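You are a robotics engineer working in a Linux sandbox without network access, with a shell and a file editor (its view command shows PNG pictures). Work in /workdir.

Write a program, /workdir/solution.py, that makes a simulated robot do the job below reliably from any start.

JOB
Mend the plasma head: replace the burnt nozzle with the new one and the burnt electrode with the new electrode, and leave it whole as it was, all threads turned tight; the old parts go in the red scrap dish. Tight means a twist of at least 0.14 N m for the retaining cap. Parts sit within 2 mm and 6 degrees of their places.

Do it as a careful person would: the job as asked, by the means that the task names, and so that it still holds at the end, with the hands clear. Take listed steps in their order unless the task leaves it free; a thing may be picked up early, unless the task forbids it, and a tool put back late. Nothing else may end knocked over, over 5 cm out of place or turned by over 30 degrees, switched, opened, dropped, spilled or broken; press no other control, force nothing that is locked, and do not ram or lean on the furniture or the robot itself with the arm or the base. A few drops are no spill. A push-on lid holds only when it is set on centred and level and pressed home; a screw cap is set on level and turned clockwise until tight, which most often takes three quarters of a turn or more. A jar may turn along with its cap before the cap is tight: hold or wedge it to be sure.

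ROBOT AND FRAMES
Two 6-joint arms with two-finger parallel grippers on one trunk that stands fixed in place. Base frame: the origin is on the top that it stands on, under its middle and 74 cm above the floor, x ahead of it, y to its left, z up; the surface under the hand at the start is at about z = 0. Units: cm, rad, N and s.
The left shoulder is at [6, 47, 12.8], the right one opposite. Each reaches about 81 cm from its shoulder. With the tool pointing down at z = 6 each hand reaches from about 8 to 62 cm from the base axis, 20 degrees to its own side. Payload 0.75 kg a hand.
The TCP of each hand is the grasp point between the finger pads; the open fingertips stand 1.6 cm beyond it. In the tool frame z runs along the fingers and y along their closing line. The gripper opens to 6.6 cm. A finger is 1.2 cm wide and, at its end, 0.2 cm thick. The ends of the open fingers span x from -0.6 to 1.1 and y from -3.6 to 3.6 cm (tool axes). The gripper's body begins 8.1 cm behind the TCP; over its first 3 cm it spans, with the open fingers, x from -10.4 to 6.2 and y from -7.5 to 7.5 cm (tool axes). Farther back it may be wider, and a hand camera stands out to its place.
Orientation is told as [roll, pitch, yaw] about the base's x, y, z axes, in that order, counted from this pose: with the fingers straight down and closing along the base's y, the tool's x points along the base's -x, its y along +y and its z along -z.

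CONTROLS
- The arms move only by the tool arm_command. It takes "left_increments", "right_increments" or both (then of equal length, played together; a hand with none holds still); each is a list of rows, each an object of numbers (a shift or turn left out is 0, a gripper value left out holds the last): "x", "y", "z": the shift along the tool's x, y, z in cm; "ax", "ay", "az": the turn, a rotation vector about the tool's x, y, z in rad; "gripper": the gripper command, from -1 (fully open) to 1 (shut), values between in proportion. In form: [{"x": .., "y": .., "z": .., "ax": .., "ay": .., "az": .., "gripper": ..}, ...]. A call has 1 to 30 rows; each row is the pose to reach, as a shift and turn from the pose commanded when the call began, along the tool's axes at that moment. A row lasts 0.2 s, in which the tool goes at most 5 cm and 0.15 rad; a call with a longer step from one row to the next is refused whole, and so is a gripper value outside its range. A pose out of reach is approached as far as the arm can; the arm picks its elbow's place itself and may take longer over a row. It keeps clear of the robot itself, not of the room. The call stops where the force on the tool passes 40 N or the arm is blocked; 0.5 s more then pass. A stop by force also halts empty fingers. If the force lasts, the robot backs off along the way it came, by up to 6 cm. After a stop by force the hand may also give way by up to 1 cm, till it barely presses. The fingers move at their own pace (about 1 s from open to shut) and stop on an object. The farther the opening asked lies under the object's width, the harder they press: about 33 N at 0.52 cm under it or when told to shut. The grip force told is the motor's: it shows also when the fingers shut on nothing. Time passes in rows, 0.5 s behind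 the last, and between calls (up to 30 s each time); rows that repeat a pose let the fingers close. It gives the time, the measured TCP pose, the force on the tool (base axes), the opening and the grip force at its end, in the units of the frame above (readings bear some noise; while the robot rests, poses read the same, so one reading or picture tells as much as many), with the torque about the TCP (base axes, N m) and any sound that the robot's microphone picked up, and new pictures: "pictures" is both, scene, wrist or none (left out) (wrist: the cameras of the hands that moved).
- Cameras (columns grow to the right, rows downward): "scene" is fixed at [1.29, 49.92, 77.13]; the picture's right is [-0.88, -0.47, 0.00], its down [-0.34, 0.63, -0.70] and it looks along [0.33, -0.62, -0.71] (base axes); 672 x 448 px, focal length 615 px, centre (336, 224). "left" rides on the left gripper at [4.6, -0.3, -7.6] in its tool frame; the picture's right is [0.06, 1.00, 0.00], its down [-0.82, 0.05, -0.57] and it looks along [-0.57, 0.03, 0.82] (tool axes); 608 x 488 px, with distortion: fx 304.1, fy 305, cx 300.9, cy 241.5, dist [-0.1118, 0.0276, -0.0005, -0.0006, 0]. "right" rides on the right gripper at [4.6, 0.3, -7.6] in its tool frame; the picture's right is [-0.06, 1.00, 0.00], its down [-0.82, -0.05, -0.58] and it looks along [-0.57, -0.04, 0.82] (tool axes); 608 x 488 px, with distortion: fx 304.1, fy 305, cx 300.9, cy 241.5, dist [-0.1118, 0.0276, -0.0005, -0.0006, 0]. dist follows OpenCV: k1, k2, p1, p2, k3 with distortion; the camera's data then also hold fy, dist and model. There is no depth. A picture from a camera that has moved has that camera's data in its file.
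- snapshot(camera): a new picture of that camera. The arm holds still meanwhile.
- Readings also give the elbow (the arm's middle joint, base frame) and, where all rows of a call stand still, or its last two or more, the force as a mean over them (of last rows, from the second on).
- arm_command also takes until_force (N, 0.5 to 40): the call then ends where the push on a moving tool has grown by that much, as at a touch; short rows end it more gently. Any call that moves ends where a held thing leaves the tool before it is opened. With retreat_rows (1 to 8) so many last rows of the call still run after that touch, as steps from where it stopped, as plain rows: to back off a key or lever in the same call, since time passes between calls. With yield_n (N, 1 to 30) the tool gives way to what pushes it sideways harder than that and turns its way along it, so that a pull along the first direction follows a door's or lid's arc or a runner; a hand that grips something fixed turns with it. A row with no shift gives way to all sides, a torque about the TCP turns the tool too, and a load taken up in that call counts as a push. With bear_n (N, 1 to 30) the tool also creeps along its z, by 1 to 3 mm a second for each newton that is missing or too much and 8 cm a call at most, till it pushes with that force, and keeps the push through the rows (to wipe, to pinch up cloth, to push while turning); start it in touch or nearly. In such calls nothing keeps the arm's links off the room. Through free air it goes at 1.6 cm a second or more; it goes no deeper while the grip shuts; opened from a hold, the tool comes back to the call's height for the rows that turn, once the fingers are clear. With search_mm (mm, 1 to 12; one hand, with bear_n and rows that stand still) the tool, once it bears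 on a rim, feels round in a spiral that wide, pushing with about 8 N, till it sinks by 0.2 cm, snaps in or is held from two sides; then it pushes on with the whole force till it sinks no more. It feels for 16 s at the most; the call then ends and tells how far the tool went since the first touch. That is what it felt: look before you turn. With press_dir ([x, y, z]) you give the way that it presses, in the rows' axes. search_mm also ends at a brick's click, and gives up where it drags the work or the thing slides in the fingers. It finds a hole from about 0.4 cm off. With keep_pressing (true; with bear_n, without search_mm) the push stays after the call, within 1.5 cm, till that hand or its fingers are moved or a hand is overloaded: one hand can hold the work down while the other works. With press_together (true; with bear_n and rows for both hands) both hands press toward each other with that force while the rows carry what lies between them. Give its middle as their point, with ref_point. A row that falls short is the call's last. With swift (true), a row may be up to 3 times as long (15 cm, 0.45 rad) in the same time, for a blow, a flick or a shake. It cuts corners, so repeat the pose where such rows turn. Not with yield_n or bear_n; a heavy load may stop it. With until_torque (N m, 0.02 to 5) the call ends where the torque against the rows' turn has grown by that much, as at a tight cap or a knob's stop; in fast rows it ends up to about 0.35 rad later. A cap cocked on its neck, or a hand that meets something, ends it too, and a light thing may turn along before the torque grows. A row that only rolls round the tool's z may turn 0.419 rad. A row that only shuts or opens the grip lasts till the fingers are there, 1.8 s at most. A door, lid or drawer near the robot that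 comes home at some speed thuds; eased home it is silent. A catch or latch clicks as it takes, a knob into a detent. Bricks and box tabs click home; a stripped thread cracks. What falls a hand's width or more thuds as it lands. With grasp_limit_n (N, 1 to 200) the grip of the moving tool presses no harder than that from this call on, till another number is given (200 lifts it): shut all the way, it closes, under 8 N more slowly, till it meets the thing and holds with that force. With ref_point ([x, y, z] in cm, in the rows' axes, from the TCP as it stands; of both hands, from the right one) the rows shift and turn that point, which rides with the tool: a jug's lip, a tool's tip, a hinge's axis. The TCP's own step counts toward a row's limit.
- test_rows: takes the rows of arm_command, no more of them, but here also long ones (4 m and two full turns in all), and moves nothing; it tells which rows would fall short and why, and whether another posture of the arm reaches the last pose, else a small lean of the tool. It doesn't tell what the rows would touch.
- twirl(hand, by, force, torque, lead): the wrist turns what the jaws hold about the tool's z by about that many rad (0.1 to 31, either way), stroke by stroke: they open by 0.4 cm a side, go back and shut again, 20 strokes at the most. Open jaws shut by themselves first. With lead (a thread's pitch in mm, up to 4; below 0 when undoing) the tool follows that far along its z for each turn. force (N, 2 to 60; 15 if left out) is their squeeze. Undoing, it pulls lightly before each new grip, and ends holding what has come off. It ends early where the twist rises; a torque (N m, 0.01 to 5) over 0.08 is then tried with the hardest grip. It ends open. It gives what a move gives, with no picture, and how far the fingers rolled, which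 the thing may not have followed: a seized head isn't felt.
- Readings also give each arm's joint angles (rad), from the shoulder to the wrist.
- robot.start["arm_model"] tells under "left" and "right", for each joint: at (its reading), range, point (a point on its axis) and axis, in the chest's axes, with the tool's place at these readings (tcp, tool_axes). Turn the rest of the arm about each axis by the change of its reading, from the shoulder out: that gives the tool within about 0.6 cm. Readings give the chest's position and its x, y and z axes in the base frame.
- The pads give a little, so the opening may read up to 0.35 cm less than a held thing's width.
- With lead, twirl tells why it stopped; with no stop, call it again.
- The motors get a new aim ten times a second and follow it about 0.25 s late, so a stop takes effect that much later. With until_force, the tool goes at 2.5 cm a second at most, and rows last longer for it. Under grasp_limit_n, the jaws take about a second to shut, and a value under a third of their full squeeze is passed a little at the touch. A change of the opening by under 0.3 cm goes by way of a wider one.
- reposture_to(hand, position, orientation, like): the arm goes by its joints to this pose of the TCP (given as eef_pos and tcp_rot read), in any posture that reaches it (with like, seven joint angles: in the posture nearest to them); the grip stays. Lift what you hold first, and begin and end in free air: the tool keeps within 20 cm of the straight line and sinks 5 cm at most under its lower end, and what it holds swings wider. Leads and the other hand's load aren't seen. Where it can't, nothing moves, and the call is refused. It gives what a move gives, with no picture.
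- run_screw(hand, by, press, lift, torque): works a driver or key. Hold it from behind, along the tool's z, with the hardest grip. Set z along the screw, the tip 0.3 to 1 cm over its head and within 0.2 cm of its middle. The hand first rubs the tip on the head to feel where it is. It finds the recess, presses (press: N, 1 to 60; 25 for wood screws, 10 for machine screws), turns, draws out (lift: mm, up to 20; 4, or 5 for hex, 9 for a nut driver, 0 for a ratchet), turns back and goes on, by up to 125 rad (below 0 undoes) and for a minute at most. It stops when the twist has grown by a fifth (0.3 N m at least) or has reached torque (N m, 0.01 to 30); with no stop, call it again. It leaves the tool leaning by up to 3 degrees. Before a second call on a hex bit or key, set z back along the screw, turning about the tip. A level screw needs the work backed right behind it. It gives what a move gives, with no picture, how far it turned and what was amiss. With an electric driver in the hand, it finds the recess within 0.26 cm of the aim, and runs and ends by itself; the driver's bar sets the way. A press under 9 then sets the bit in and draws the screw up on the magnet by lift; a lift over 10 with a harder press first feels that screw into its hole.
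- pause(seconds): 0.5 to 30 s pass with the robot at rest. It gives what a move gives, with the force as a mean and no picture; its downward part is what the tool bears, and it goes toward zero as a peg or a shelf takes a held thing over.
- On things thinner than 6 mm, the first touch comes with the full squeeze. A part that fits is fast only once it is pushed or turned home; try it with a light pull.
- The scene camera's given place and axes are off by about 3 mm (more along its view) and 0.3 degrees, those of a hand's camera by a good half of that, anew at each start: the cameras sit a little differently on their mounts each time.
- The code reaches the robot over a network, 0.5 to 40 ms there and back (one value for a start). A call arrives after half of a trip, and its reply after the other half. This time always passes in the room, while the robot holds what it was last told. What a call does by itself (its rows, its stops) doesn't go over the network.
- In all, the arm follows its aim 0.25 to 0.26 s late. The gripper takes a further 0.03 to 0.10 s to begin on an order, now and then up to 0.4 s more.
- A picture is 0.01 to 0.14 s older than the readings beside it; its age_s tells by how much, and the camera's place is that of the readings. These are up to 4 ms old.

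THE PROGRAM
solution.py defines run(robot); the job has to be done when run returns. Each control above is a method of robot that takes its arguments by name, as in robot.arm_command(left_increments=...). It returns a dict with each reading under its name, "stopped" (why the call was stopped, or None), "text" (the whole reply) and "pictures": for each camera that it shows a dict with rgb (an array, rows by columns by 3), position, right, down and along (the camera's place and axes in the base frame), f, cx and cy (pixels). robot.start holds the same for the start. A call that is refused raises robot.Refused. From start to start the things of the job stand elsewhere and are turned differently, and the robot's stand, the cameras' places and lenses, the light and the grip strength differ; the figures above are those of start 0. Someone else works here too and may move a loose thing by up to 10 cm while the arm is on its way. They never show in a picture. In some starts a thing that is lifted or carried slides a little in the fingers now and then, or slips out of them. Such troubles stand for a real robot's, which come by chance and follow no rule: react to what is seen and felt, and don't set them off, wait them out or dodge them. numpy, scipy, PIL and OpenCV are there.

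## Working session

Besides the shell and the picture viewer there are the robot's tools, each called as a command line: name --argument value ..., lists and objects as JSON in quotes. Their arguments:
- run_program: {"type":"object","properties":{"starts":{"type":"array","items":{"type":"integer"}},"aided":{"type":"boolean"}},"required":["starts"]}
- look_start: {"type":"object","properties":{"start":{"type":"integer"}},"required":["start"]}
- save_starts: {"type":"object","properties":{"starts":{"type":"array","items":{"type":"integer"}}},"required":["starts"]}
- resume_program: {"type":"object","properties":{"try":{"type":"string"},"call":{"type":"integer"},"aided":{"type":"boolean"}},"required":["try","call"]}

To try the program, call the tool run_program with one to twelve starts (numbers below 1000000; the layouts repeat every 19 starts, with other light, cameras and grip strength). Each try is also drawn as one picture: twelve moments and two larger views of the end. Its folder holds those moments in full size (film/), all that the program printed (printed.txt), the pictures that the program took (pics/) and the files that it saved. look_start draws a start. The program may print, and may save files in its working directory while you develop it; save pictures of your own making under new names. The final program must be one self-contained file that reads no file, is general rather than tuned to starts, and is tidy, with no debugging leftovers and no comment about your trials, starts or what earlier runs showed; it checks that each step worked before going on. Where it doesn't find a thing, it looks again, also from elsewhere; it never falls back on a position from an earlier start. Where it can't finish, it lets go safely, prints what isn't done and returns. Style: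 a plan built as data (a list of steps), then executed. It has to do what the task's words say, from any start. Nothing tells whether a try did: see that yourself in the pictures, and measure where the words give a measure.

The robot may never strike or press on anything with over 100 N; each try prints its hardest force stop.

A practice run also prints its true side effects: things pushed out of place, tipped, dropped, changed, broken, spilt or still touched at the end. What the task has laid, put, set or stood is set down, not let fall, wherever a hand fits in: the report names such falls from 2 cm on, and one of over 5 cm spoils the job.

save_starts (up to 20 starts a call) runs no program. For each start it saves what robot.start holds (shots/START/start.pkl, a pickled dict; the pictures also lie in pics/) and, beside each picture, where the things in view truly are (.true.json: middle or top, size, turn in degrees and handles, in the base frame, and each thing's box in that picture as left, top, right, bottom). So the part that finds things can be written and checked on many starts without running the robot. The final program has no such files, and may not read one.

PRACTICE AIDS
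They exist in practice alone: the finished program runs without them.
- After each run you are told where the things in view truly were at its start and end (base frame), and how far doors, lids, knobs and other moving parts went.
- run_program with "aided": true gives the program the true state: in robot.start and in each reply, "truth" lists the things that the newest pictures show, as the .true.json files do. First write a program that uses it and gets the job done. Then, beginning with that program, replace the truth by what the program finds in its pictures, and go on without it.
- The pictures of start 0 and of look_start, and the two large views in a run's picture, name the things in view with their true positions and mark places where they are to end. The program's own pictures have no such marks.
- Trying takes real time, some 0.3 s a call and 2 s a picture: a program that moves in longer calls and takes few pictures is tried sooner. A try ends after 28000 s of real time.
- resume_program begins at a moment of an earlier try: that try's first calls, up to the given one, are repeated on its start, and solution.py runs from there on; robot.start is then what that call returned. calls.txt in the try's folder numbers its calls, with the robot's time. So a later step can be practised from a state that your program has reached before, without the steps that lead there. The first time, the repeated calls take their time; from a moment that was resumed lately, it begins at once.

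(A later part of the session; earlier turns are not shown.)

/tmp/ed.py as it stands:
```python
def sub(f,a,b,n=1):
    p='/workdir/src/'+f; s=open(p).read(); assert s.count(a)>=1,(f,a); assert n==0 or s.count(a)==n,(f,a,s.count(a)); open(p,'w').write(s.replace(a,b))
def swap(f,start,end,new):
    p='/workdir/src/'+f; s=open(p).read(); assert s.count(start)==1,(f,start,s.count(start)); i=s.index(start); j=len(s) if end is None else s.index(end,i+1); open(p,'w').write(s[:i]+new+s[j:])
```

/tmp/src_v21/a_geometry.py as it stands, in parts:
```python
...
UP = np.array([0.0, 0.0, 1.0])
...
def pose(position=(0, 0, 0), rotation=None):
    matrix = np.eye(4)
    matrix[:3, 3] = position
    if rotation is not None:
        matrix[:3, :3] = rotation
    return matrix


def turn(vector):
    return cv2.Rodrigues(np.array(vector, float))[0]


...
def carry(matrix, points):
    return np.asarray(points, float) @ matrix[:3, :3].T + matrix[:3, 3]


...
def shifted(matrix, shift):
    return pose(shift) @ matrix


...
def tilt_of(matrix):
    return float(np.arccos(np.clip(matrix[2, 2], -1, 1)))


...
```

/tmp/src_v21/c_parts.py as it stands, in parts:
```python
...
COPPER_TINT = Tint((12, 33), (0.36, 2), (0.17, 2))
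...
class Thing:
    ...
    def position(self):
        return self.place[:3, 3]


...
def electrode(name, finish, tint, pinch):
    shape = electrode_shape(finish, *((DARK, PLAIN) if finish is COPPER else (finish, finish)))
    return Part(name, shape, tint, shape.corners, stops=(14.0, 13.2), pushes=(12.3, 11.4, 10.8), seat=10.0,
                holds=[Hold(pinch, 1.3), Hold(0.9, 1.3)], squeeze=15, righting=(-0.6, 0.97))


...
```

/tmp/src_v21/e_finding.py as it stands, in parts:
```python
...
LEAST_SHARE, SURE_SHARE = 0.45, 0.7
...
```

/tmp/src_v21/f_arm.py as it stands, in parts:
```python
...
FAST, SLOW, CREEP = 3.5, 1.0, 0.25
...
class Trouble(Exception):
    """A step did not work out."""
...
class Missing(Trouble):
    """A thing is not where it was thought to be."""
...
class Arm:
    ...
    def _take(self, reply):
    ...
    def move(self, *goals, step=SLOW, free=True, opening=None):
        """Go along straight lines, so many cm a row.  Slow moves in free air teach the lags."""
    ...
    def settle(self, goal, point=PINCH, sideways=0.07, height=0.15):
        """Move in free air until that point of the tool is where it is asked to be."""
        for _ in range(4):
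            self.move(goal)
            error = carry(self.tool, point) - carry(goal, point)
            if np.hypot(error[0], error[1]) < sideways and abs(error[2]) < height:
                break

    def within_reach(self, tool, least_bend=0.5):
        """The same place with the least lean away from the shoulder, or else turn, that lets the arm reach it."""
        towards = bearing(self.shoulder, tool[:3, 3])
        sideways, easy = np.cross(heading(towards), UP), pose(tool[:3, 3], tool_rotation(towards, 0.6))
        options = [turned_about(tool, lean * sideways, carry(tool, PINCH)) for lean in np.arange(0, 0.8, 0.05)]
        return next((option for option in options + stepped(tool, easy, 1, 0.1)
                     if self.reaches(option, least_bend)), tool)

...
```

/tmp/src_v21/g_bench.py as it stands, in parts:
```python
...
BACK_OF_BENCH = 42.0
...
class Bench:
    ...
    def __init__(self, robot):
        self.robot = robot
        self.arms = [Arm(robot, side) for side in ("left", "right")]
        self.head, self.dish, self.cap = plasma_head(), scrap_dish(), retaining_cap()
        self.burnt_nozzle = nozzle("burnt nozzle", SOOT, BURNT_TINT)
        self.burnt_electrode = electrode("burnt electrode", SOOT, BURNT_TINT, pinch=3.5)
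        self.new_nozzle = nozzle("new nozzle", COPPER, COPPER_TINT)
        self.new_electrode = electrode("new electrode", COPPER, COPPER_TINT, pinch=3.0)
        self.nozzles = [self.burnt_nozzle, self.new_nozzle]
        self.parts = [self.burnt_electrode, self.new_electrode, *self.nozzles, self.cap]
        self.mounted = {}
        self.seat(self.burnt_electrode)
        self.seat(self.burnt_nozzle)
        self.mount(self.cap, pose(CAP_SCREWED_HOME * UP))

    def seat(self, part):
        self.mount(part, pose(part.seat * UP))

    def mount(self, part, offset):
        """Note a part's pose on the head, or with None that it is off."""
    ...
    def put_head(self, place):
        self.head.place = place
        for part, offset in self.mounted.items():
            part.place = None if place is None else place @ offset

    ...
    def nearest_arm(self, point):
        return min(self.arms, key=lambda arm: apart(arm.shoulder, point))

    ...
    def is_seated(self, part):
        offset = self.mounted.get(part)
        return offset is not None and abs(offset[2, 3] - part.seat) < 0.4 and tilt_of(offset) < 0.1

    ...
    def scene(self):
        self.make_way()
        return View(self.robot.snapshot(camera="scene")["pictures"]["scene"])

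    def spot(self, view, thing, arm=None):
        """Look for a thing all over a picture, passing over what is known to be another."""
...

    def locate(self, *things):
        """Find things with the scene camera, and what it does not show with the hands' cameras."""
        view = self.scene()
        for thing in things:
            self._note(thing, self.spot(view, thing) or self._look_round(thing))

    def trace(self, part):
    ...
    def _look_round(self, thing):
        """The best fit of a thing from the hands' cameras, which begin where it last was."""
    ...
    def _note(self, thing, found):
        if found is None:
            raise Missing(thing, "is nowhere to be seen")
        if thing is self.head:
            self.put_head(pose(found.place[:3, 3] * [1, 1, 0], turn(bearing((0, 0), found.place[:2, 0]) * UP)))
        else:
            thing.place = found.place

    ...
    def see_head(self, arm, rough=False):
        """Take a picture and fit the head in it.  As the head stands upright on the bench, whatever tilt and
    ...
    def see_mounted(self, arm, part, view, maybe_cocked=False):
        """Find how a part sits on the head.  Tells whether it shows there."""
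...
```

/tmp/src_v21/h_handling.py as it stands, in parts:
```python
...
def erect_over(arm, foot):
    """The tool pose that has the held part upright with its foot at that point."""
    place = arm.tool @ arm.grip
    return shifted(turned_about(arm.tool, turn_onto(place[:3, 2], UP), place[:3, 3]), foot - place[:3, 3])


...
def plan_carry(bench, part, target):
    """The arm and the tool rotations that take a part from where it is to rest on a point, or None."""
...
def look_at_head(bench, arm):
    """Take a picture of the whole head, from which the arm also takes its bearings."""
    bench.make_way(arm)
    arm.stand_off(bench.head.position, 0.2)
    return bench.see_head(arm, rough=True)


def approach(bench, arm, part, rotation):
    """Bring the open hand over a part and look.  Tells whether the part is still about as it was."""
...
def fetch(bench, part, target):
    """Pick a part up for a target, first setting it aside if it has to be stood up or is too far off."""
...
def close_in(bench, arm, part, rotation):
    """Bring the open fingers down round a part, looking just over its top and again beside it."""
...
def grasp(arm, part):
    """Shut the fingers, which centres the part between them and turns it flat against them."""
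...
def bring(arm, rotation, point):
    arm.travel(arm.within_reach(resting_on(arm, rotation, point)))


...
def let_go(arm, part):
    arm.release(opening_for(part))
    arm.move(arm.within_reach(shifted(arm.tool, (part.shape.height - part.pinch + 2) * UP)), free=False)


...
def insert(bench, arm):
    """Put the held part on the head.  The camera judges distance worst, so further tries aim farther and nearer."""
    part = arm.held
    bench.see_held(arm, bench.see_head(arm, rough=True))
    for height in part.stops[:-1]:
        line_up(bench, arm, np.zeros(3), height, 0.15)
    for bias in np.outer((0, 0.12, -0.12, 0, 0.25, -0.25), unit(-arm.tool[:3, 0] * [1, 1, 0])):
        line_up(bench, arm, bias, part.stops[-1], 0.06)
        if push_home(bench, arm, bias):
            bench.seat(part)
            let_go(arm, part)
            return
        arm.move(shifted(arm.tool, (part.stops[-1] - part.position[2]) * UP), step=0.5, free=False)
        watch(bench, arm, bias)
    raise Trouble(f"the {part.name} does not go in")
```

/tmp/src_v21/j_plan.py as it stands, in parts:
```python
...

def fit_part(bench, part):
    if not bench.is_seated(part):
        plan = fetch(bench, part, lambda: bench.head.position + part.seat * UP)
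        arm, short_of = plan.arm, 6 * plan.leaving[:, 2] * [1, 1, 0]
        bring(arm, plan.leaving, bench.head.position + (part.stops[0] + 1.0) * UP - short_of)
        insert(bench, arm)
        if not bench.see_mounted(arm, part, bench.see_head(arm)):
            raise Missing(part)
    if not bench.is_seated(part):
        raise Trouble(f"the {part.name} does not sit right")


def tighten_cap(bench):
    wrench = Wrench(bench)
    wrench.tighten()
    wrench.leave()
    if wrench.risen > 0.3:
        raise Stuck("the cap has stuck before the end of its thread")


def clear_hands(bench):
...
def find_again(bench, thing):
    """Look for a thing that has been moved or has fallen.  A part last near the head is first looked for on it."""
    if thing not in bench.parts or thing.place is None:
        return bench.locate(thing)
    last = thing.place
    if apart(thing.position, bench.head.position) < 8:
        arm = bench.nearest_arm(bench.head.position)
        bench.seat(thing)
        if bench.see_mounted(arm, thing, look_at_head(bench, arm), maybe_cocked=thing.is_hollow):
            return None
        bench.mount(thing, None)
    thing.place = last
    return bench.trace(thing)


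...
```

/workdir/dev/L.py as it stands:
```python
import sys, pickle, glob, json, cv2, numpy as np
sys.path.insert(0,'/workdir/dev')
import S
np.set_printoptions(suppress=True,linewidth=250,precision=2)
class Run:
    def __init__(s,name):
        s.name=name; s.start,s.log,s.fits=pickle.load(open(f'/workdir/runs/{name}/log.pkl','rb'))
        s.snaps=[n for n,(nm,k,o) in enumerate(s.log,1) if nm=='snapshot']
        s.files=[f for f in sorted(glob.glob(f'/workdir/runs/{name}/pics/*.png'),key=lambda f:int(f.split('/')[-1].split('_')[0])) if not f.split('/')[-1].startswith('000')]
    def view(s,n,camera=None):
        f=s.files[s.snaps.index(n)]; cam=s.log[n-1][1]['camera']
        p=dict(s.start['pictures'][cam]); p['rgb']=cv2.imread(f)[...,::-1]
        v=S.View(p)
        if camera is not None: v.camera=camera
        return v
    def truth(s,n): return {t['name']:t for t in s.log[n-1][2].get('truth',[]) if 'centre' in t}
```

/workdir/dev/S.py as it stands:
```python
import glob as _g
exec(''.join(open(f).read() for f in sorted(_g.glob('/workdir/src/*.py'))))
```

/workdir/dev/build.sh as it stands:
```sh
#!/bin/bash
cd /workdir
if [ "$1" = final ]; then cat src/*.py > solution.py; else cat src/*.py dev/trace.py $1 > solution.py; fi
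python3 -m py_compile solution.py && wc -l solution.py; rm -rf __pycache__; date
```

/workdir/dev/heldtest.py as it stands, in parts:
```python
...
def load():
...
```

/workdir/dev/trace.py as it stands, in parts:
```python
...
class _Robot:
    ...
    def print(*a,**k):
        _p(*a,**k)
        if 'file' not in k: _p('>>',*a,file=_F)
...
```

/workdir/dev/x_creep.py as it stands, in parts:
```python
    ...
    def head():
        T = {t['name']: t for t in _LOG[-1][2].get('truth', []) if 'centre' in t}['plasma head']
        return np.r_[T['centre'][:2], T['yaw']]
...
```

View /workdir/view/b.png

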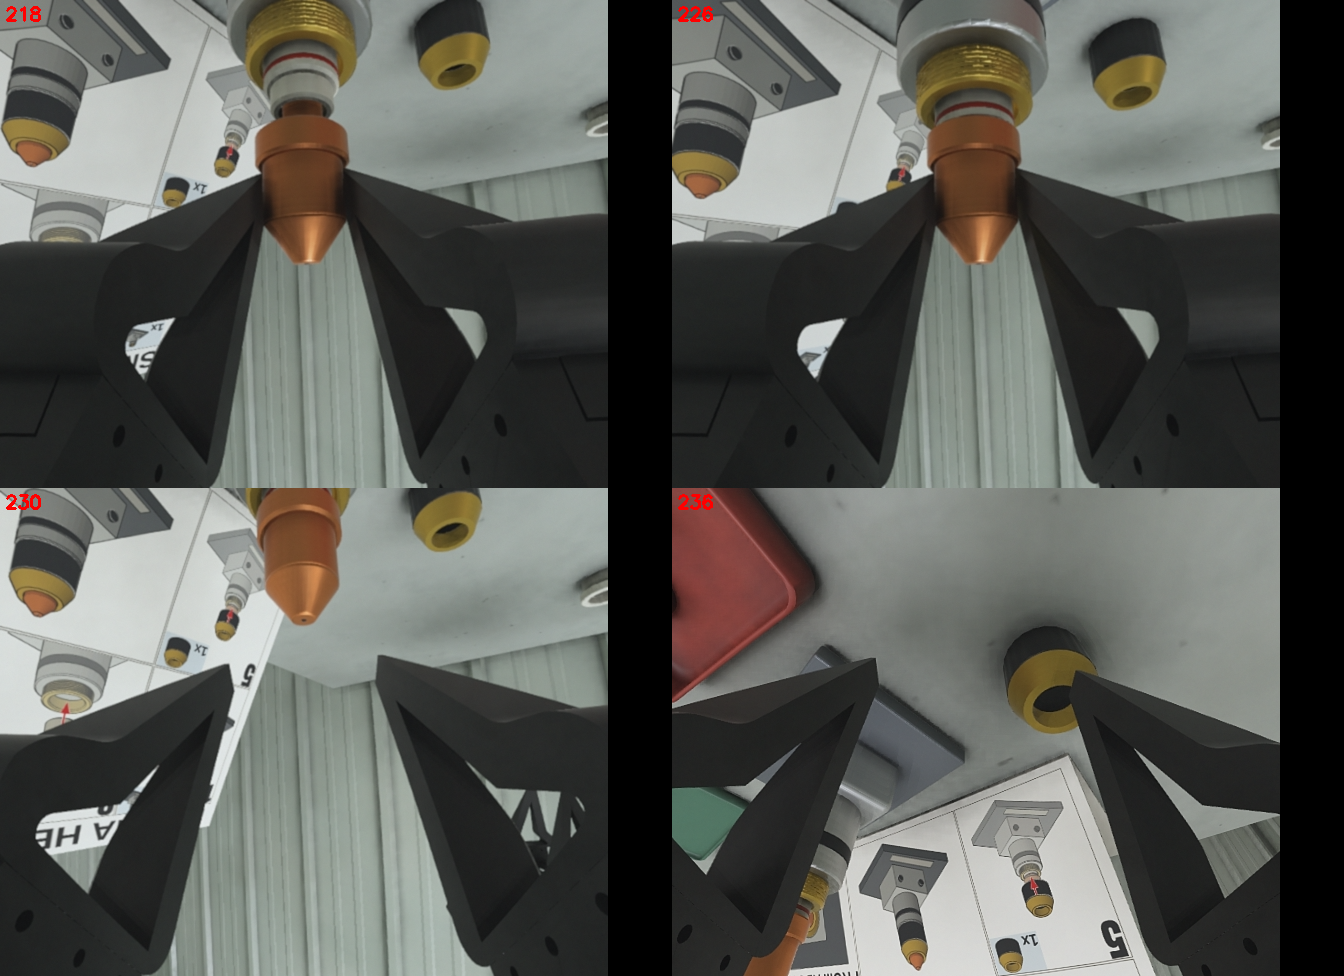

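```bash
cd /workdir && python3 - <<'E'
import sys; sys.path.insert(0,'/tmp')
from ed import *
sub('g_bench.py','''    def locate(self, *things):
        """Find things with the scene camera, and what it does not show with the hands' cameras."""
        view = self.scene()
        for thing in things:
            self._note(thing, self.spot(view, thing) or self._look_round(thing))
''','''    def locate(self, *things, sure_share=SURE_SHARE):
        """Find things with the scene camera, and with the hands' cameras what it does not show clearly.
        What shows at the back of the bench may be a drawing on the leaflet."""
        view = self.scene()
        for thing in things:
            found = self.spot(view, thing)
            if found:
                self._note(thing, found)
            if not found or found.share < sure_share or thing.position[0] > BACK_OF_BENCH:
                self._note(thing, self._look_round(thing) or found)
''')
sub('j_plan.py','''        return bench.locate(thing)
''','''        return bench.locate(thing, sure_share=np.inf)
''')
sub('j_plan.py','''look_at_head(bench, arm), maybe_cocked=thing.is_hollow):''','''look_at_head(bench, arm), maybe_cocked=True):''')
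swap('j_plan.py','def fit_part(bench, part):','def tighten_cap','''def fit_part(bench, part):
    if part in bench.mounted and not part.is_hollow and not bench.is_seated(part):
        straighten(bench, part)
    if bench.is_seated(part):
        arm = bench.nearest_arm(bench.head.position)
        view = look_at_head(bench, arm)
    else:
        plan = fetch(bench, part, lambda: bench.head.position + part.seat * UP)
        arm, back = plan.arm, -plan.leaving[:, 2] * [1, 1, 0]
        bring(arm, plan.leaving, bench.head.position + (part.stops[0] + 1.0) * UP + 6 * back)
        insert(bench, arm)
        arm.move(arm.within_reach(shifted(arm.tool, 4 * back)))
        view = bench.see_head(arm)
    if not bench.see_mounted(arm, part, view):
        raise Missing(part)
    if not bench.is_seated(part):
        raise Trouble(f"the {part.name} does not sit right")


''')
sub('h_handling.py','''    raise Trouble(f"the {part.name} does not go in")

''','''    raise Trouble(f"the {part.name} does not go in")


def straighten(bench, part):
    """Take hold of an electrode that leans in the head and set it upright, and with it the swirl ring."""
    plan = plan_carry(bench, part, part.position)
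    if plan and approach(bench, plan.arm, part, plan.taking):
        arm = plan.arm
        close_in(bench, arm, part, plan.taking)
        grasp(arm, part)
        arm.move(erect_over(arm, bench.head.position + part.seat * UP), step=CREEP, free=False)
        bench.seat(part)
        let_go(arm, part)

''')
E
cat /tmp/ed.py; sed -n 55,85p src/j_plan.py
cat > dev/x_3005.py <<'E'


# ---- experiment: resume 037_start3005 after the electrode was let go (call 153)
_Bench=Bench
def Bench(robot):
    now=robot.start; robot.start=_pk.load(open('/workdir/shots/3005/start.pkl','rb'))
    b=_Bench(robot)
    for a in b.arms: a.aim=a._take(now)
    for p in (b.cap,b.burnt_nozzle,b.burnt_electrode): b.mount(p,None)
    b.put_head(pose((35.9,8.3,0),turn(np.radians(-121)*UP))); b.dish.place=pose((36.5,30.3,0),turn(np.radians(-86)*UP))
    b.cap.place=pose((25,-2.2,0)); b.burnt_nozzle.place=pose((39,28.9,.4)); b.new_nozzle.place=pose((14,8.3,0)); b.burnt_electrode.place=pose((35,31.1,.4))
    b.seat(b.new_electrode)
    return b
_oldplan=_plan
def _plan(bench):
    return _oldplan(bench)[5:]
E
dev/build.sh dev/x_3005.py
```

```text
def sub(f,a,b,n=1):
    p='/workdir/src/'+f; s=open(p).read(); assert s.count(a)>=1,(f,a); assert n==0 or s.count(a)==n,(f,a,s.count(a)); open(p,'w').write(s.replace(a,b))
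def swap(f,start,end,new):
    p='/workdir/src/'+f; s=open(p).read(); assert s.count(start)==1,(f,start,s.count(start)); i=s.index(start); j=len(s) if end is None else s.index(end,i+1); open(p,'w').write(s[:i]+new+s[j:])
    if bench.is_seated(part):
        arm = bench.nearest_arm(bench.head.position)
        view = look_at_head(bench, arm)
    else:
        plan = fetch(bench, part, lambda: bench.head.position + part.seat * UP)
        arm, back = plan.arm, -plan.leaving[:, 2] * [1, 1, 0]
        bring(arm, plan.leaving, bench.head.position + (part.stops[0] + 1.0) * UP + 6 * back)
        insert(bench, arm)
        arm.move(arm.within_reach(shifted(arm.tool, 4 * back)))
        view = bench.see_head(arm)
    if not bench.see_mounted(arm, part, view):
        raise Missing(part)
    if not bench.is_seated(part):
        raise Trouble(f"the {part.name} does not sit right")


def tighten_cap(bench):
    wrench = Wrench(bench)
    wrench.tighten()
    wrench.leave()
    if wrench.risen > 0.3:
        raise Stuck("the cap has stuck before the end of its thread")


def clear_hands(bench):
    bench.make_way()


# ------------------------------------------------------------------------------- setting things right

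def find_again(bench, thing):
1991 solution.py
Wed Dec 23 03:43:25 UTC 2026
```

save_starts --starts '[3005]'

```text
shots/3005: start.pkl, pics/000_scene.true.json, pics/000_right.true.json, pics/000_left.true.json
```

resume_program --try "037_start3005" --call 153 --aided true

```text
start 3005: the program ran to its end; ended at 392 s after 137 calls; force stops 0; side effects: none; picture: runs/039_start3005/film.png
truly, at the start (base frame, cm): plasma head middle [35.9, 8.3, 5.6], turned -121.0 degrees; new electrode middle [13.8, -22.7, 2.3], turned -17.0 degrees; new nozzle middle [14.0, 8.3, 2.0], turned 67.0 degrees; retaining cap middle [35.9, 8.3, 12.3], turned -121.0 degrees; burnt nozzle middle [35.9, 8.3, 13.9], turned -121.0 degrees; red scrap dish top [36.5, 30.3, 0.4], turned -86.0 degrees; green spares tray middle [38.2, -16.1, 1.2], turned -109.0 degrees; red scrap dish middle [36.5, 30.3, 1.4], turned -86.0 degrees; die spring middle [12.0, 13.0, 1.1], turned -85.0 degrees; head leaflet middle [61.0, 7.0, 13.3], turned -90.0 degrees; die spring middle [10.0, -21.0, 1.1], turned -99.0 degrees; insulating bush middle [22.0, 49.0, 1.3], turned -94.0 degrees
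truly, at the end (base frame, cm): plasma head middle [35.9, 8.3, 5.6], turned -121.0 degrees; new nozzle middle [35.9, 8.3, 13.9], turned 76.0 degrees; retaining cap middle [35.9, 8.3, 12.3], turned -82.0 degrees; red scrap dish middle [36.5, 30.3, 1.4], turned -86.0 degrees; green spares tray middle [38.2, -16.1, 1.2], turned -109.0 degrees; die spring middle [10.0, -21.0, 1.1], turned -99.0 degrees
Trying to put the new electrode in: the new electrode is not where it was.
Trying to put the new electrode in: the new electrode is not between the fingers as it should be.
The head is mended.
```

```bash
cd /workdir && head -70 runs/039_start3005/trace.txt | cut -c1-230
```

```text
      fit calibrate_camera<__init__<__init__ 0.85/162 at [29.64 19.44 25.91] tilt 179.4 moved [-0.06  0.13 -0.04]
      fit calibrate_camera<__init__<__init__ 0.85/162 at [34.78 -5.77 26.19] tilt 179.2 moved [-0.19 -0.07  0.41]
== put the new electrode in
  2 t214 r n20 move<travel<go_home<make_way [ 31.88 -44.93  26.1 ] F [-0.8, 1.0, -6.0] Tz 0.0 w 6.58
  4 t218 l n14 move<travel<stand_off<look_at_head [33.57 11.39 22.91] F [-6.5, 9.4, -6.5] Tz 0.01 w 6.6
  5 snapshot left ph[35.9,8.3,5.6]/0 sr[35.7,8.4,11.6]/12 ne[35.6,8.4,12.4]/9 nn[14.0,8.3,2.0]/0 rc[25.0,-2.2,2.2]/0 bn[39.0,28.9,2.4]/0 be[35.0,31.1,2.7]/0
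      fit fitted<_rough_head<see_head 0.67/340 at [34.64  7.78 -0.04] tilt 3.3 moved [-0.22  0.23 -0.07]
      fit _rough_head<see_head 0.91/333 at [34.64  7.78 -0.04] tilt 3.3 moved [ 0.  0. -0.]
      fit fitted<_rough_head<see_head 0.67/341 at [34.64  7.78 -0.04] tilt 3.3 moved [-0. -0. -0.]
      fit see_head<look_at_head 0.91/332 at [34.64  7.78 -0.04] tilt 3.3 moved [0. 0. 0.]
      fit fitted<see_mounted<_sm 0.09/9 at [35.69  8.54  9.89] tilt 0.4 moved [-0.01 -0.   -0.11]
   seated new electrode False [ 0.  0. 10.] tilt 0.0 fit_part<carry_out
>> Trying to put the new electrode in: the new electrode is not where it was.
  6 t220 l n1 move<travel<stand_off<look_at_head [33.29 11.58 22.93] F [8.1, -10.4, 4.2] Tz 0.0 w 6.6
  7 snapshot left 
      fit fitted<_rough_head<see_head 0.68/348 at [35.69  8.55  0.07] tilt 0.0 moved [-0.01  0.01  0.07]
      fit _rough_head<see_head 0.91/344 at [35.69  8.54  0.07] tilt 0.0 moved [ 0.  0. -0.]
      fit fitted<_rough_head<see_head 0.67/347 at [35.69  8.55  0.07] tilt 0.1 moved [-0. -0.  0.]
      fit see_head<look_at_head 0.90/342 at [35.69  8.54  0.07] tilt 0.0 moved [ 0.  0. -0.]
      fit fitted<see_mounted<_sm 0.08/8 at [35.68  8.55  9.87] tilt 0.6 moved [-0.01 -0.   -0.13]
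      fit fitted<see_mounted<_sm 0.93/88 at [35.89  8.38  9.94] tilt 10.4 moved [-0.09 -0.02 -0.09]
      fit fitted<see_mounted<_sm 0.84/77 at [36.03  8.22 10.07] tilt 13.9 moved [-0.09 -0.07  0.01]
      fit fitted<see_mounted<_sm 0.79/77 at [36.01  8.18 10.5 ] tilt 17.8 moved [-0.16 -0.02 -0.3 ]
      fit fitted<see_mounted<_sm 0.91/80 at [35.88  8.54  9.81] tilt 8.9 moved [-0.09  0.   -0.21]
      fit fitted<see_mounted<_sm 0.84/81 at [35.83  8.35  9.96] tilt 10.0 moved [-0.09 -0.   -0.07]
   seated new electrode True [0.03 0.27 9.94] tilt 10.4 find_again<recover
== put the new electrode in
  8 t224 l n4 move<travel<approach<straighten [35.4   8.45 20.41] F [5.0, -7.4, 4.3] Tz -0.02 w 4.17
  9 snapshot left 
      fit fitted<_rough_head<see_head 0.83/405 at [35.63  8.55  0.03] tilt 0.2 moved [0.01 0.03 0.03]
      fit see_head<sight 0.95/340 at [35.63  8.55  0.03] tilt 0.2 moved [ 0.01 -0.01 -0.  ]
      fit fitted<see_mounted<_sm 0.89/83 at [35.88  8.35  9.62] tilt 10.7 moved [-0.02 -0.   -0.33]
      mounted new electrode True [0.07 0.27 9.62] tilt 10.7 sight<approach
 10 t226 l n4 move<settle<close_in<straighten [35.7   8.26 16.51] F [0.8, -1.0, 2.9] Tz 0.01 w 3.5
 11 snapshot left 
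      fit see_head<sight 0.92/305 at [35.68  8.51  0.06] tilt 0.1 moved [-0.   -0.03  0.06]
      fit fitted<see_mounted<_sm 0.66/63 at [35.88  8.32  9.82] tilt 10.6 moved [-0.  -0.   0.2]
      mounted new electrode True [0.08 0.26 9.82] tilt 10.6 sight<close_in
 12 t227 l n2 move<settle<close_in<straighten [35.67  8.31 14.74] F [2.1, -3.2, 4.2] Tz -0.02 w 3.5
 13 snapshot left 
      fit see_head<sight 0.91/288 at [35.72  8.55  0.03] tilt 0.1 moved [ 0.   -0.01  0.03]
      fit fitted<see_mounted<_sm 0.73/69 at [35.91  8.34 10.01] tilt 11.1 moved [0.01 0.01 0.19]
      mounted new electrode True [ 0.05  0.28 10.01] tilt 11.1 sight<close_in
 14 t228 l n1 move<settle<close_in<straighten [35.64  8.36 14.43] F [7.0, -9.1, 3.4] Tz -0.02 w 3.5
 15 t229 l n5 shut<shut_on<grasp<straighten [35.69  8.36 14.43] F [-3.6, 3.8, 0.0] Tz 0.03 w 1.98
>> Trying to put the new electrode in: the new electrode is not between the fingers as it should be.
 16 t230 l n3 release<withdraw<recover<carry_out [35.67  8.4  14.44] F [1.7, -1.7, 0.4] Tz -0.01 w 3.96
 17 t232 l n4 move<withdraw<recover<carry_out [35.65  8.41 18.25] F [-9.5, 11.0, -5.6] Tz 0.01 w 3.96
 18 t233 l n5 move<travel<stand_off<look_at_head [33.28 11.69 23.15] F [8.4, -11.1, 6.4] Tz 0.02 w 6.57
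 19 snapshot left sr[35.9,8.3,11.4]/0 ne[35.9,8.3,12.3]/0
      fit fitted<_rough_head<see_head 0.87/452 at [35.69  8.58 -0.02] tilt 0.2 moved [ 0.   -0.02 -0.01]
      fit see_head<look_at_head 0.89/345 at [35.72  8.54 -0.1 ] tilt 0.1 moved [-0.04  0.01 -0.09]
      fit fitted<see_mounted<_sm 0.92/95 at [35.68  8.54 10.11] tilt 0.4 moved [0.01 0.   0.11]
   seated new electrode True [-0.01 -0.   10.11] tilt 0.4 find_again<recover
== put the new electrode in
 20 t234 l n1 move<travel<stand_off<look_at_head [33.28 11.7  23.01] F [8.9, -9.6, 4.8] Tz -0.05 w 6.57
 21 snapshot left 
      fit fitted<_rough_head<see_head 0.87/457 at [35.72  8.52 -0.02] tilt 0.1 moved [ 0.02 -0.   -0.02]
      fit see_head<look_at_head 0.90/348 at [35.72  8.53 -0.01] tilt 0.1 moved [-0.01 -0.    0.  ]
      fit fitted<see_mounted<_sm 0.92/94 at [35.68  8.54 10.1 ] tilt 0.5 moved [ 0.    0.   -0.01]
   seated new electrode True [-0.01 -0.   10.1 ] tilt 0.5 fit_part<carry_out
== put the new nozzle on
 22 t238 l n15 move<travel<approach<pick_up [14.08  7.93  9.67] F [-0.4, -3.4, 4.6] Tz 0.0 w 4.67
 23 snapshot left 
      fit see_loose<sight<approach 0.80/135 at [13.81  8.64 -0.01] tilt 0.7 moved [ 0.   -0.    0.02]
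      fit see_loose<sight<approach 0.80/135 at [13.81  8.64 -0.02] tilt 0.7 moved [-0.19  0.34 -0.02]
 24 t240 l n4 move<settle<close_in<pick_up [14.01  8.3   6.47] F [-1.0, -2.7, 5.1] Tz -0.01 w 4.67
 25 snapshot left 
      fit see_loose<sight<close_in 0.79/130 at [13.89  8.56 -0.04] tilt 1.0 moved [ 0.08 -0.08 -0.03]
 26 t241 l n3 move<settle<close_in<pick_up [14.08  8.29  3.66] F [0.4, -2.8, 4.4] Tz -0.06 w 4.67
```

```bash
cd /workdir && cat > /tmp/t8.py <<'E'
import sys; sys.path.insert(0,'/workdir/dev')
from L import *
import os
for d in sorted(glob.glob('/workdir/runs/03[0-5]_start*')):
    if not os.path.exists(d+'/log.pkl'): continue
    r=Run(d.split('/')[-1]); best=None
    for f in r.fits or []:
        if f[1].startswith('see_held') and len(f)>7 and f[7]<1.6:
            tool=f[5]; tip=S.carry(tool,np.array([[-0.11,0,1.6],[0.87,0,1.6]]))[:,2].min()
            tr=r.truth(f[0]).get('new electrode')
            best=(f[0],round(tip,2),'foot %.2f'%f[3][2,3],'true foot',tr and round(tr['centre'][2]-2.3,2),'lean %.2f'%S.tilt_of(tool@S.pose(rotation=S.TOOL_DOWN)))
    print(r.name,best)
E
python3 /tmp/t8.py
```

```text
030_start61 None
030_start62 None
030_start64 None
030_start71 None
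031_start61 None
031_start62 None
031_start64 None
031_start71 None
032_start26 (142, np.float64(13.15), 'foot 10.55', 'true foot', 10.5, 'lean 0.50')
032_start38 (156, np.float64(13.57), 'foot 10.81', 'true foot', 10.7, 'lean 0.00')
032_start39 (157, np.float64(13.08), 'foot 10.65', 'true foot', 10.6, 'lean 0.49')
032_start61 (141, np.float64(13.04), 'foot 10.63', 'true foot', 10.6, 'lean 0.59')
032_start65 (196, np.float64(13.41), 'foot 10.68', 'true foot', 10.7, 'lean 0.26')
032_start71 (133, np.float64(13.29), 'foot 10.68', 'true foot', 10.6, 'lean 0.02')
032_start72 (151, np.float64(13.62), 'foot 10.87', 'true foot', 10.7, 'lean 0.01')
032_start73 (141, np.float64(13.36), 'foot 10.87', 'true foot', 10.8, 'lean 0.50')
032_start74 (141, np.float64(13.27), 'foot 10.73', 'true foot', 10.7, 'lean 0.23')
032_start75 (143, np.float64(13.51), 'foot 10.79', 'true foot', 10.7, 'lean 0.20')
032_start76 (164, np.float64(13.63), 'foot 10.69', 'true foot', 10.7, 'lean 0.03')
032_start77 (143, np.float64(13.1), 'foot 10.61', 'true foot', 10.6, 'lean 0.52')
033_start61 None
033_start62 None
034_start65 (139, np.float64(13.51), 'foot 10.76', 'true foot', 10.8, 'lean 0.25')
035_start65 None
```

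```bash
cd /workdir && python3 - <<'E'
import sys; sys.path.insert(0,'/tmp')
from ed import *
sub('g_bench.py','COPPER, COPPER_TINT, pinch=3.0)','COPPER, COPPER_TINT, pinch=3.2)')
sub('c_parts.py','pushes=(12.3, 11.4, 10.8)','pushes=(12.3, 11.5, 10.95)')
sub('h_handling.py','''    """Take hold of an electrode that leans in the head and set it upright, and with it the swirl ring."""
''','''    """Set an electrode that leans in the head upright, and the swirl ring with it.  It is held above the ring."""
''')
sub('h_handling.py','''        close_in(bench, arm, part, plan.taking)
        grasp(arm, part)
        arm.move(erect''','''        close_in(bench, arm, part, plan.taking)
        arm.settle(shifted(arm.tool, 0.6 * UP))
        grasp(arm, part)
        arm.move(erect''')
E
dev/build.sh dev/x_3005.py
```

```text
1992 solution.py
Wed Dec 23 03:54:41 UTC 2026
```

resume_program --try "037_start3005" --call 153 --aided true

```text
start 3005: the program ran to its end; ended at 398 s after 135 calls; force stops 0; side effects: none; picture: runs/040_start3005/film.png
truly, at the start (base frame, cm): plasma head middle [35.9, 8.3, 5.6], turned -121.0 degrees; new electrode middle [13.8, -22.7, 2.3], turned -17.0 degrees; new nozzle middle [14.0, 8.3, 2.0], turned 67.0 degrees; retaining cap middle [35.9, 8.3, 12.3], turned -121.0 degrees; burnt nozzle middle [35.9, 8.3, 13.9], turned -121.0 degrees; red scrap dish top [36.5, 30.3, 0.4], turned -86.0 degrees; green spares tray middle [38.2, -16.1, 1.2], turned -109.0 degrees; red scrap dish middle [36.5, 30.3, 1.4], turned -86.0 degrees; die spring middle [12.0, 13.0, 1.1], turned -85.0 degrees; head leaflet middle [61.0, 7.0, 13.3], turned -90.0 degrees; die spring middle [10.0, -21.0, 1.1], turned -99.0 degrees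; insulating bush middle [22.0, 49.0, 1.3], turned -94.0 degrees
truly, at the end (base frame, cm): plasma head middle [35.9, 8.3, 5.6], turned -121.0 degrees; new nozzle middle [35.8, 8.4, 13.9], turned 76.0 degrees; retaining cap middle [35.9, 8.3, 12.3], turned -65.0 degrees; red scrap dish middle [36.5, 30.3, 1.4], turned -86.0 degrees; green spares tray middle [38.2, -16.1, 1.2], turned -109.0 degrees; die spring middle [10.0, -21.0, 1.1], turned -99.0 degrees
Trying to put the new electrode in: the new electrode is not where it was.
The head is mended.
```

```bash
cd /workdir && grep -v '^      fit' runs/040_start3005/trace.txt | sed -n 1,75p | cut -c1-200
```

```text
== put the new electrode in
  2 t214 r n20 move<travel<go_home<make_way [ 32.   -44.87  26.02] F [0.9, 0.7, -3.9] Tz -0.01 w 6.56
  4 t218 l n14 move<travel<stand_off<look_at_head [33.52 11.39 22.84] F [-7.4, 10.8, -5.7] Tz 0.02 w 6.6
  5 snapshot left ph[35.9,8.3,5.6]/0 sr[35.7,8.4,11.6]/12 ne[35.6,8.4,12.4]/9 nn[14.0,8.3,2.0]/0 rc[25.0,-2.2,2.2]/0 bn[39.0,28.9,2.4]/0 be[35.0,31.1,2.7]/0
   seated new electrode False [ 0.  0. 10.] tilt 0.0 fit_part<carry_out
>> Trying to put the new electrode in: the new electrode is not where it was.
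  6 t220 l n1 move<travel<stand_off<look_at_head [33.26 11.57 22.92] F [8.1, -10.3, 4.6] Tz -0.01 w 6.6
  7 snapshot left 
   seated new electrode True [0.13 0.24 9.94] tilt 9.8 find_again<recover
== put the new electrode in
  8 t224 l n4 move<travel<approach<straighten [35.38  8.37 19.99] F [8.4, -11.1, 5.6] Tz 0.0 w 3.8
  9 snapshot left 
      mounted new electrode True [0.1  0.25 9.66] tilt 10.6 sight<approach
 10 t226 l n4 move<settle<close_in<straighten [35.64  8.23 16.66] F [2.2, -3.1, 4.9] Tz 0.01 w 3.47
 11 snapshot left 
      mounted new electrode True [0.07 0.26 9.87] tilt 10.9 sight<close_in
 12 t227 l n2 move<settle<close_in<straighten [35.65  8.32 14.96] F [1.3, -3.3, 5.3] Tz -0.03 w 3.47
 13 snapshot left 
      mounted new electrode True [ 0.05  0.26 10.02] tilt 11.0 sight<close_in
 14 t228 l n1 move<settle<close_in<straighten [35.6   8.29 14.62] F [1.3, -3.2, 4.1] Tz -0.01 w 3.47
 15 t229 l n1 move<settle<close_in<straighten [35.56  8.37 14.52] F [8.3, -9.8, 1.5] Tz 0.01 w 3.47
 16 t229 l n1 move<settle<straighten<fit_part [35.53  8.42 15.1 ] F [-0.8, 2.0, -7.2] Tz 0.0 w 3.47
 17 t231 l n5 shut<shut_on<grasp<straighten [35.57  8.39 15.18] F [2.0, -3.9, 0.5] Tz 0.0 w 1.25
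 18 t236 l n24 move<straighten<fit_part<carry_out [36.18  7.97 15.08] F [-10.0, 11.7, -0.1] Tz 0.0 w 1.22
 19 t237 l n3 release<let_go<straighten<fit_part [36.2   7.98 15.09] F [1.0, -2.6, 0.7] Tz 0.01 w 3.5
 20 t239 l n4 move<let_go<straighten<fit_part [36.16  8.08 18.47] F [-12.6, 15.6, -7.6] Tz 0.04 w 3.5
 21 t241 l n9 move<travel<stand_off<look_at_head [33.31 11.76 23.16] F [8.4, -11.7, 5.4] Tz -0.02 w 6.61
 22 snapshot left sr[35.9,8.4,11.4]/0 ne[35.9,8.4,12.3]/0
   seated new electrode True [-0.01  0.    9.94] tilt 1.2 fit_part<carry_out
== put the new nozzle on
 23 t245 l n15 move<travel<approach<pick_up [14.23  8.08  9.78] F [1.3, -2.3, 5.4] Tz -0.03 w 4.64
 24 snapshot left 
 25 t247 l n4 move<settle<close_in<pick_up [14.08  8.27  6.28] F [0.9, -3.2, 4.3] Tz -0.01 w 4.64
 26 snapshot left 
 27 t248 l n3 move<settle<close_in<pick_up [14.07  8.28  3.61] F [1.3, -3.0, 5.0] Tz -0.02 w 4.64
 28 snapshot left 
 29 t249 l n1 move<settle<close_in<pick_up [13.9   8.42  3.25] F [0.1, -1.9, 3.5] Tz -0.09 w 4.64
 30 t250 l n1 move<settle<close_in<pick_up [14.04  8.32  3.24] F [-0.7, 6.7, 1.6] Tz -0.04 w 4.64
 31 t251 l n5 shut<shut_on<grasp<pick_up [14.07  8.35  3.26] F [-0.7, 2.4, 0.5] Tz 0.04 w 2.44
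 32 t252 l n5 move<lift<pick_up<fetch [14.17  8.32  4.39] F [0.0, 2.4, -7.3] Tz 0.02 w 2.44
 33 t254 l n4 move<lift<pick_up<fetch [14.05  8.38  6.17] F [-0.1, 1.1, -6.9] Tz -0.02 w 2.44
 34 t258 l n17 move<travel<bring<fit_part [36.07  8.34 19.54] F [12.1, -15.7, 5.0] Tz 0.02 w 2.44
 35 snapshot left nn[36.0,8.4,18.3]/1
      held True 0.59/150 foot-head [ 0.12  0.14 16.26] tilt 0.7 slid [ 0.02 -0.05  1.86] ERR [ 0.01  0.02 -0.03] 1 1.2s
 36 t260 l n1 move<settle<line_up<insert [35.99  8.26 18.76] F [10.7, -15.1, 4.4] Tz 0.0 w 2.44
 37 snapshot left nn[35.9,8.3,17.5]/0
      held True 0.64/151 foot-head [ 0.04  0.04 15.47] tilt 0.3 slid [ 0.02 -0.05  1.86] ERR [ 0.03  0.03 -0.01] 0 1.0s
 38 t262 l n2 move<settle<line_up<insert [35.99  8.23 17.13] F [10.7, -14.2, 3.7] Tz -0.01 w 2.44
 39 snapshot left nn[35.9,8.3,15.9]/0
      held True 0.66/151 foot-head [ 0.05  0.02 13.83] tilt 0.2 slid [ 0.02 -0.05  1.86] ERR [ 0.05  0.02 -0.05] 0 1.1s
 40 t264 l n1 move<settle<line_up<insert [35.98  8.26 16.42] F [12.2, -13.1, 3.7] Tz 0.03 w 2.44
 41 t265 l n1 move<settle<line_up<insert [35.84  8.19 16.43] F [1.0, -1.8, -4.8] Tz 0.0 w 2.44
 42 t266 l n1 move<settle<line_up<insert [35.97  8.22 16.61] F [0.5, -0.3, -6.2] Tz -0.05 w 2.44
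 43 snapshot left nn[35.9,8.3,15.3]/0
      held True 0.61/150 foot-head [ 0.03 -0.06 13.25] tilt 0.3 slid [ 0.02 -0.03  1.88] ERR [ 0.03 -0.05 -0.03] 0 1.0s
 44 t268 l n4 move<push_home<insert<fit_part [35.92  8.29 15.63] F [2.4, -2.2, 3.8] Tz 0.0 w 2.44
 45 snapshot left nn[35.8,8.4,14.4]/0
      held True 0.55/150 foot-head [-0.04  0.05 12.26] tilt 0.4 slid [ 0.   -0.03  1.91] ERR [ 0.07 -0.06 -0.12] 0 1.1s
 46 t270 l n2 move<push_home<insert<fit_part [35.89  8.31 15.26] F [10.2, -14.2, 2.4] Tz -0.01 w 2.44
 47 snapshot left sr[35.9,8.4,11.4]/1 nn[35.8,8.4,14.0]/1
      held True 0.59/150 foot-head [-0.04  0.05 11.88] tilt 0.4 slid [ 0.   -0.02  1.92] ERR [ 0.06 -0.04 -0.11] 1 1.3s
 48 t273 l n3 release<let_go<insert<fit_part [35.89  8.32 15.24] F [5.3, -6.2, 2.6] Tz -0.01 w 4.74
 49 t274 l n5 move<let_go<insert<fit_part [35.86  8.37 19.41] F [-9.7, 13.1, -7.0] Tz 0.01 w 4.74
 50 t275 l n1 move<fit_part<carry_out<<module> [35.9   8.31 19.45] F [4.8, -5.2, 2.4] Tz -0.03 w 4.74
 51 snapshot left sr[35.8,8.4,11.4]/0
   seated new nozzle True [ 0.02  0.03 11.78] tilt 1.8 fit_part<carry_out
== put the cap on
 52 t279 l n15 move<travel<approach<pick_up [25.14 -2.56  9.26] F [1.7, -3.6, 4.9] Tz -0.02 w 6.62
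 53 snapshot left 
 54 t281 l n3 move<settle<close_in<pick_up [25.06 -2.24  6.75] F [2.0, -3.4, 4.3] Tz -0.06 w 6.62
 55 snapshot left 
 56 t283 l n4 move<settle<close_in<pick_up [25.13 -2.23  3.39] F [1.8, -4.3, 4.4] Tz -0.02 w 6.62
 57 snapshot left 
 58 t284 l n1 move<settle<close_in<pick_up [25.11 -2.2   2.92] F [1.6, -3.5, 4.3] Tz -0.01 w 6.62
 59 t285 l n5 shut<shut_on<grasp<pick_up [25.12 -2.24  2.92] F [-3.1, 7.8, 0.2] Tz 0.03 w 4.8
```

```bash
cd /workdir && dev/build.sh && cat dev/sum.py dev/story.sh
```

```text
1976 solution.py
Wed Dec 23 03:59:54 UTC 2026
import sys,os,re; sys.path.insert(0,'/workdir/dev')
from L import *
for name in sorted(os.path.basename(p) for pat in sys.argv[1:] for p in glob.glob('/workdir/runs/'+pat+'_*')):
    if not os.path.exists(f'/workdir/runs/{name}/log.pkl'): continue
    r=Run(name); last={}; first={}
    for n in range(1,len(r.log)+1):
        for k,t in r.truth(n).items(): last[k]=t; first.setdefault(k,t)
    h=np.array(last['plasma head']['centre']); out=[]
    for k in ('swirl ring','new electrode','new nozzle','retaining cap'):
        c=np.array(last[k]['centre']) if k in last else h*np.nan; out.append('%.1f/%.1f/%d'%(np.hypot(*(c-h)[:2]),c[2],last[k]['tilt'] if k in last else -1))
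    print(name[4:],*out,'head moved %.1f %+d'%(np.hypot(*(h-first['plasma head']['centre'])[:2]),last['plasma head']['yaw']-first['plasma head']['yaw']),'cap %+d'%((last['retaining cap']['yaw']-last['plasma head']['yaw']+180)%360-180))
#!/bin/bash
# story.sh RUN [N]: the recovery story without the moves
sed -n '/DROPPED\|slipped/,$p' /workdir/runs/$1/trace.txt | grep -v "move<\|release<\|^ *[0-9]* snapshot\|fit see_loose<sight<close_in\|see_head" | sed 's/>> Trying to [a-z ]*: the/>>/; s/burnt //; s/      //' | head -${2:-24} | cut -c1-150
```

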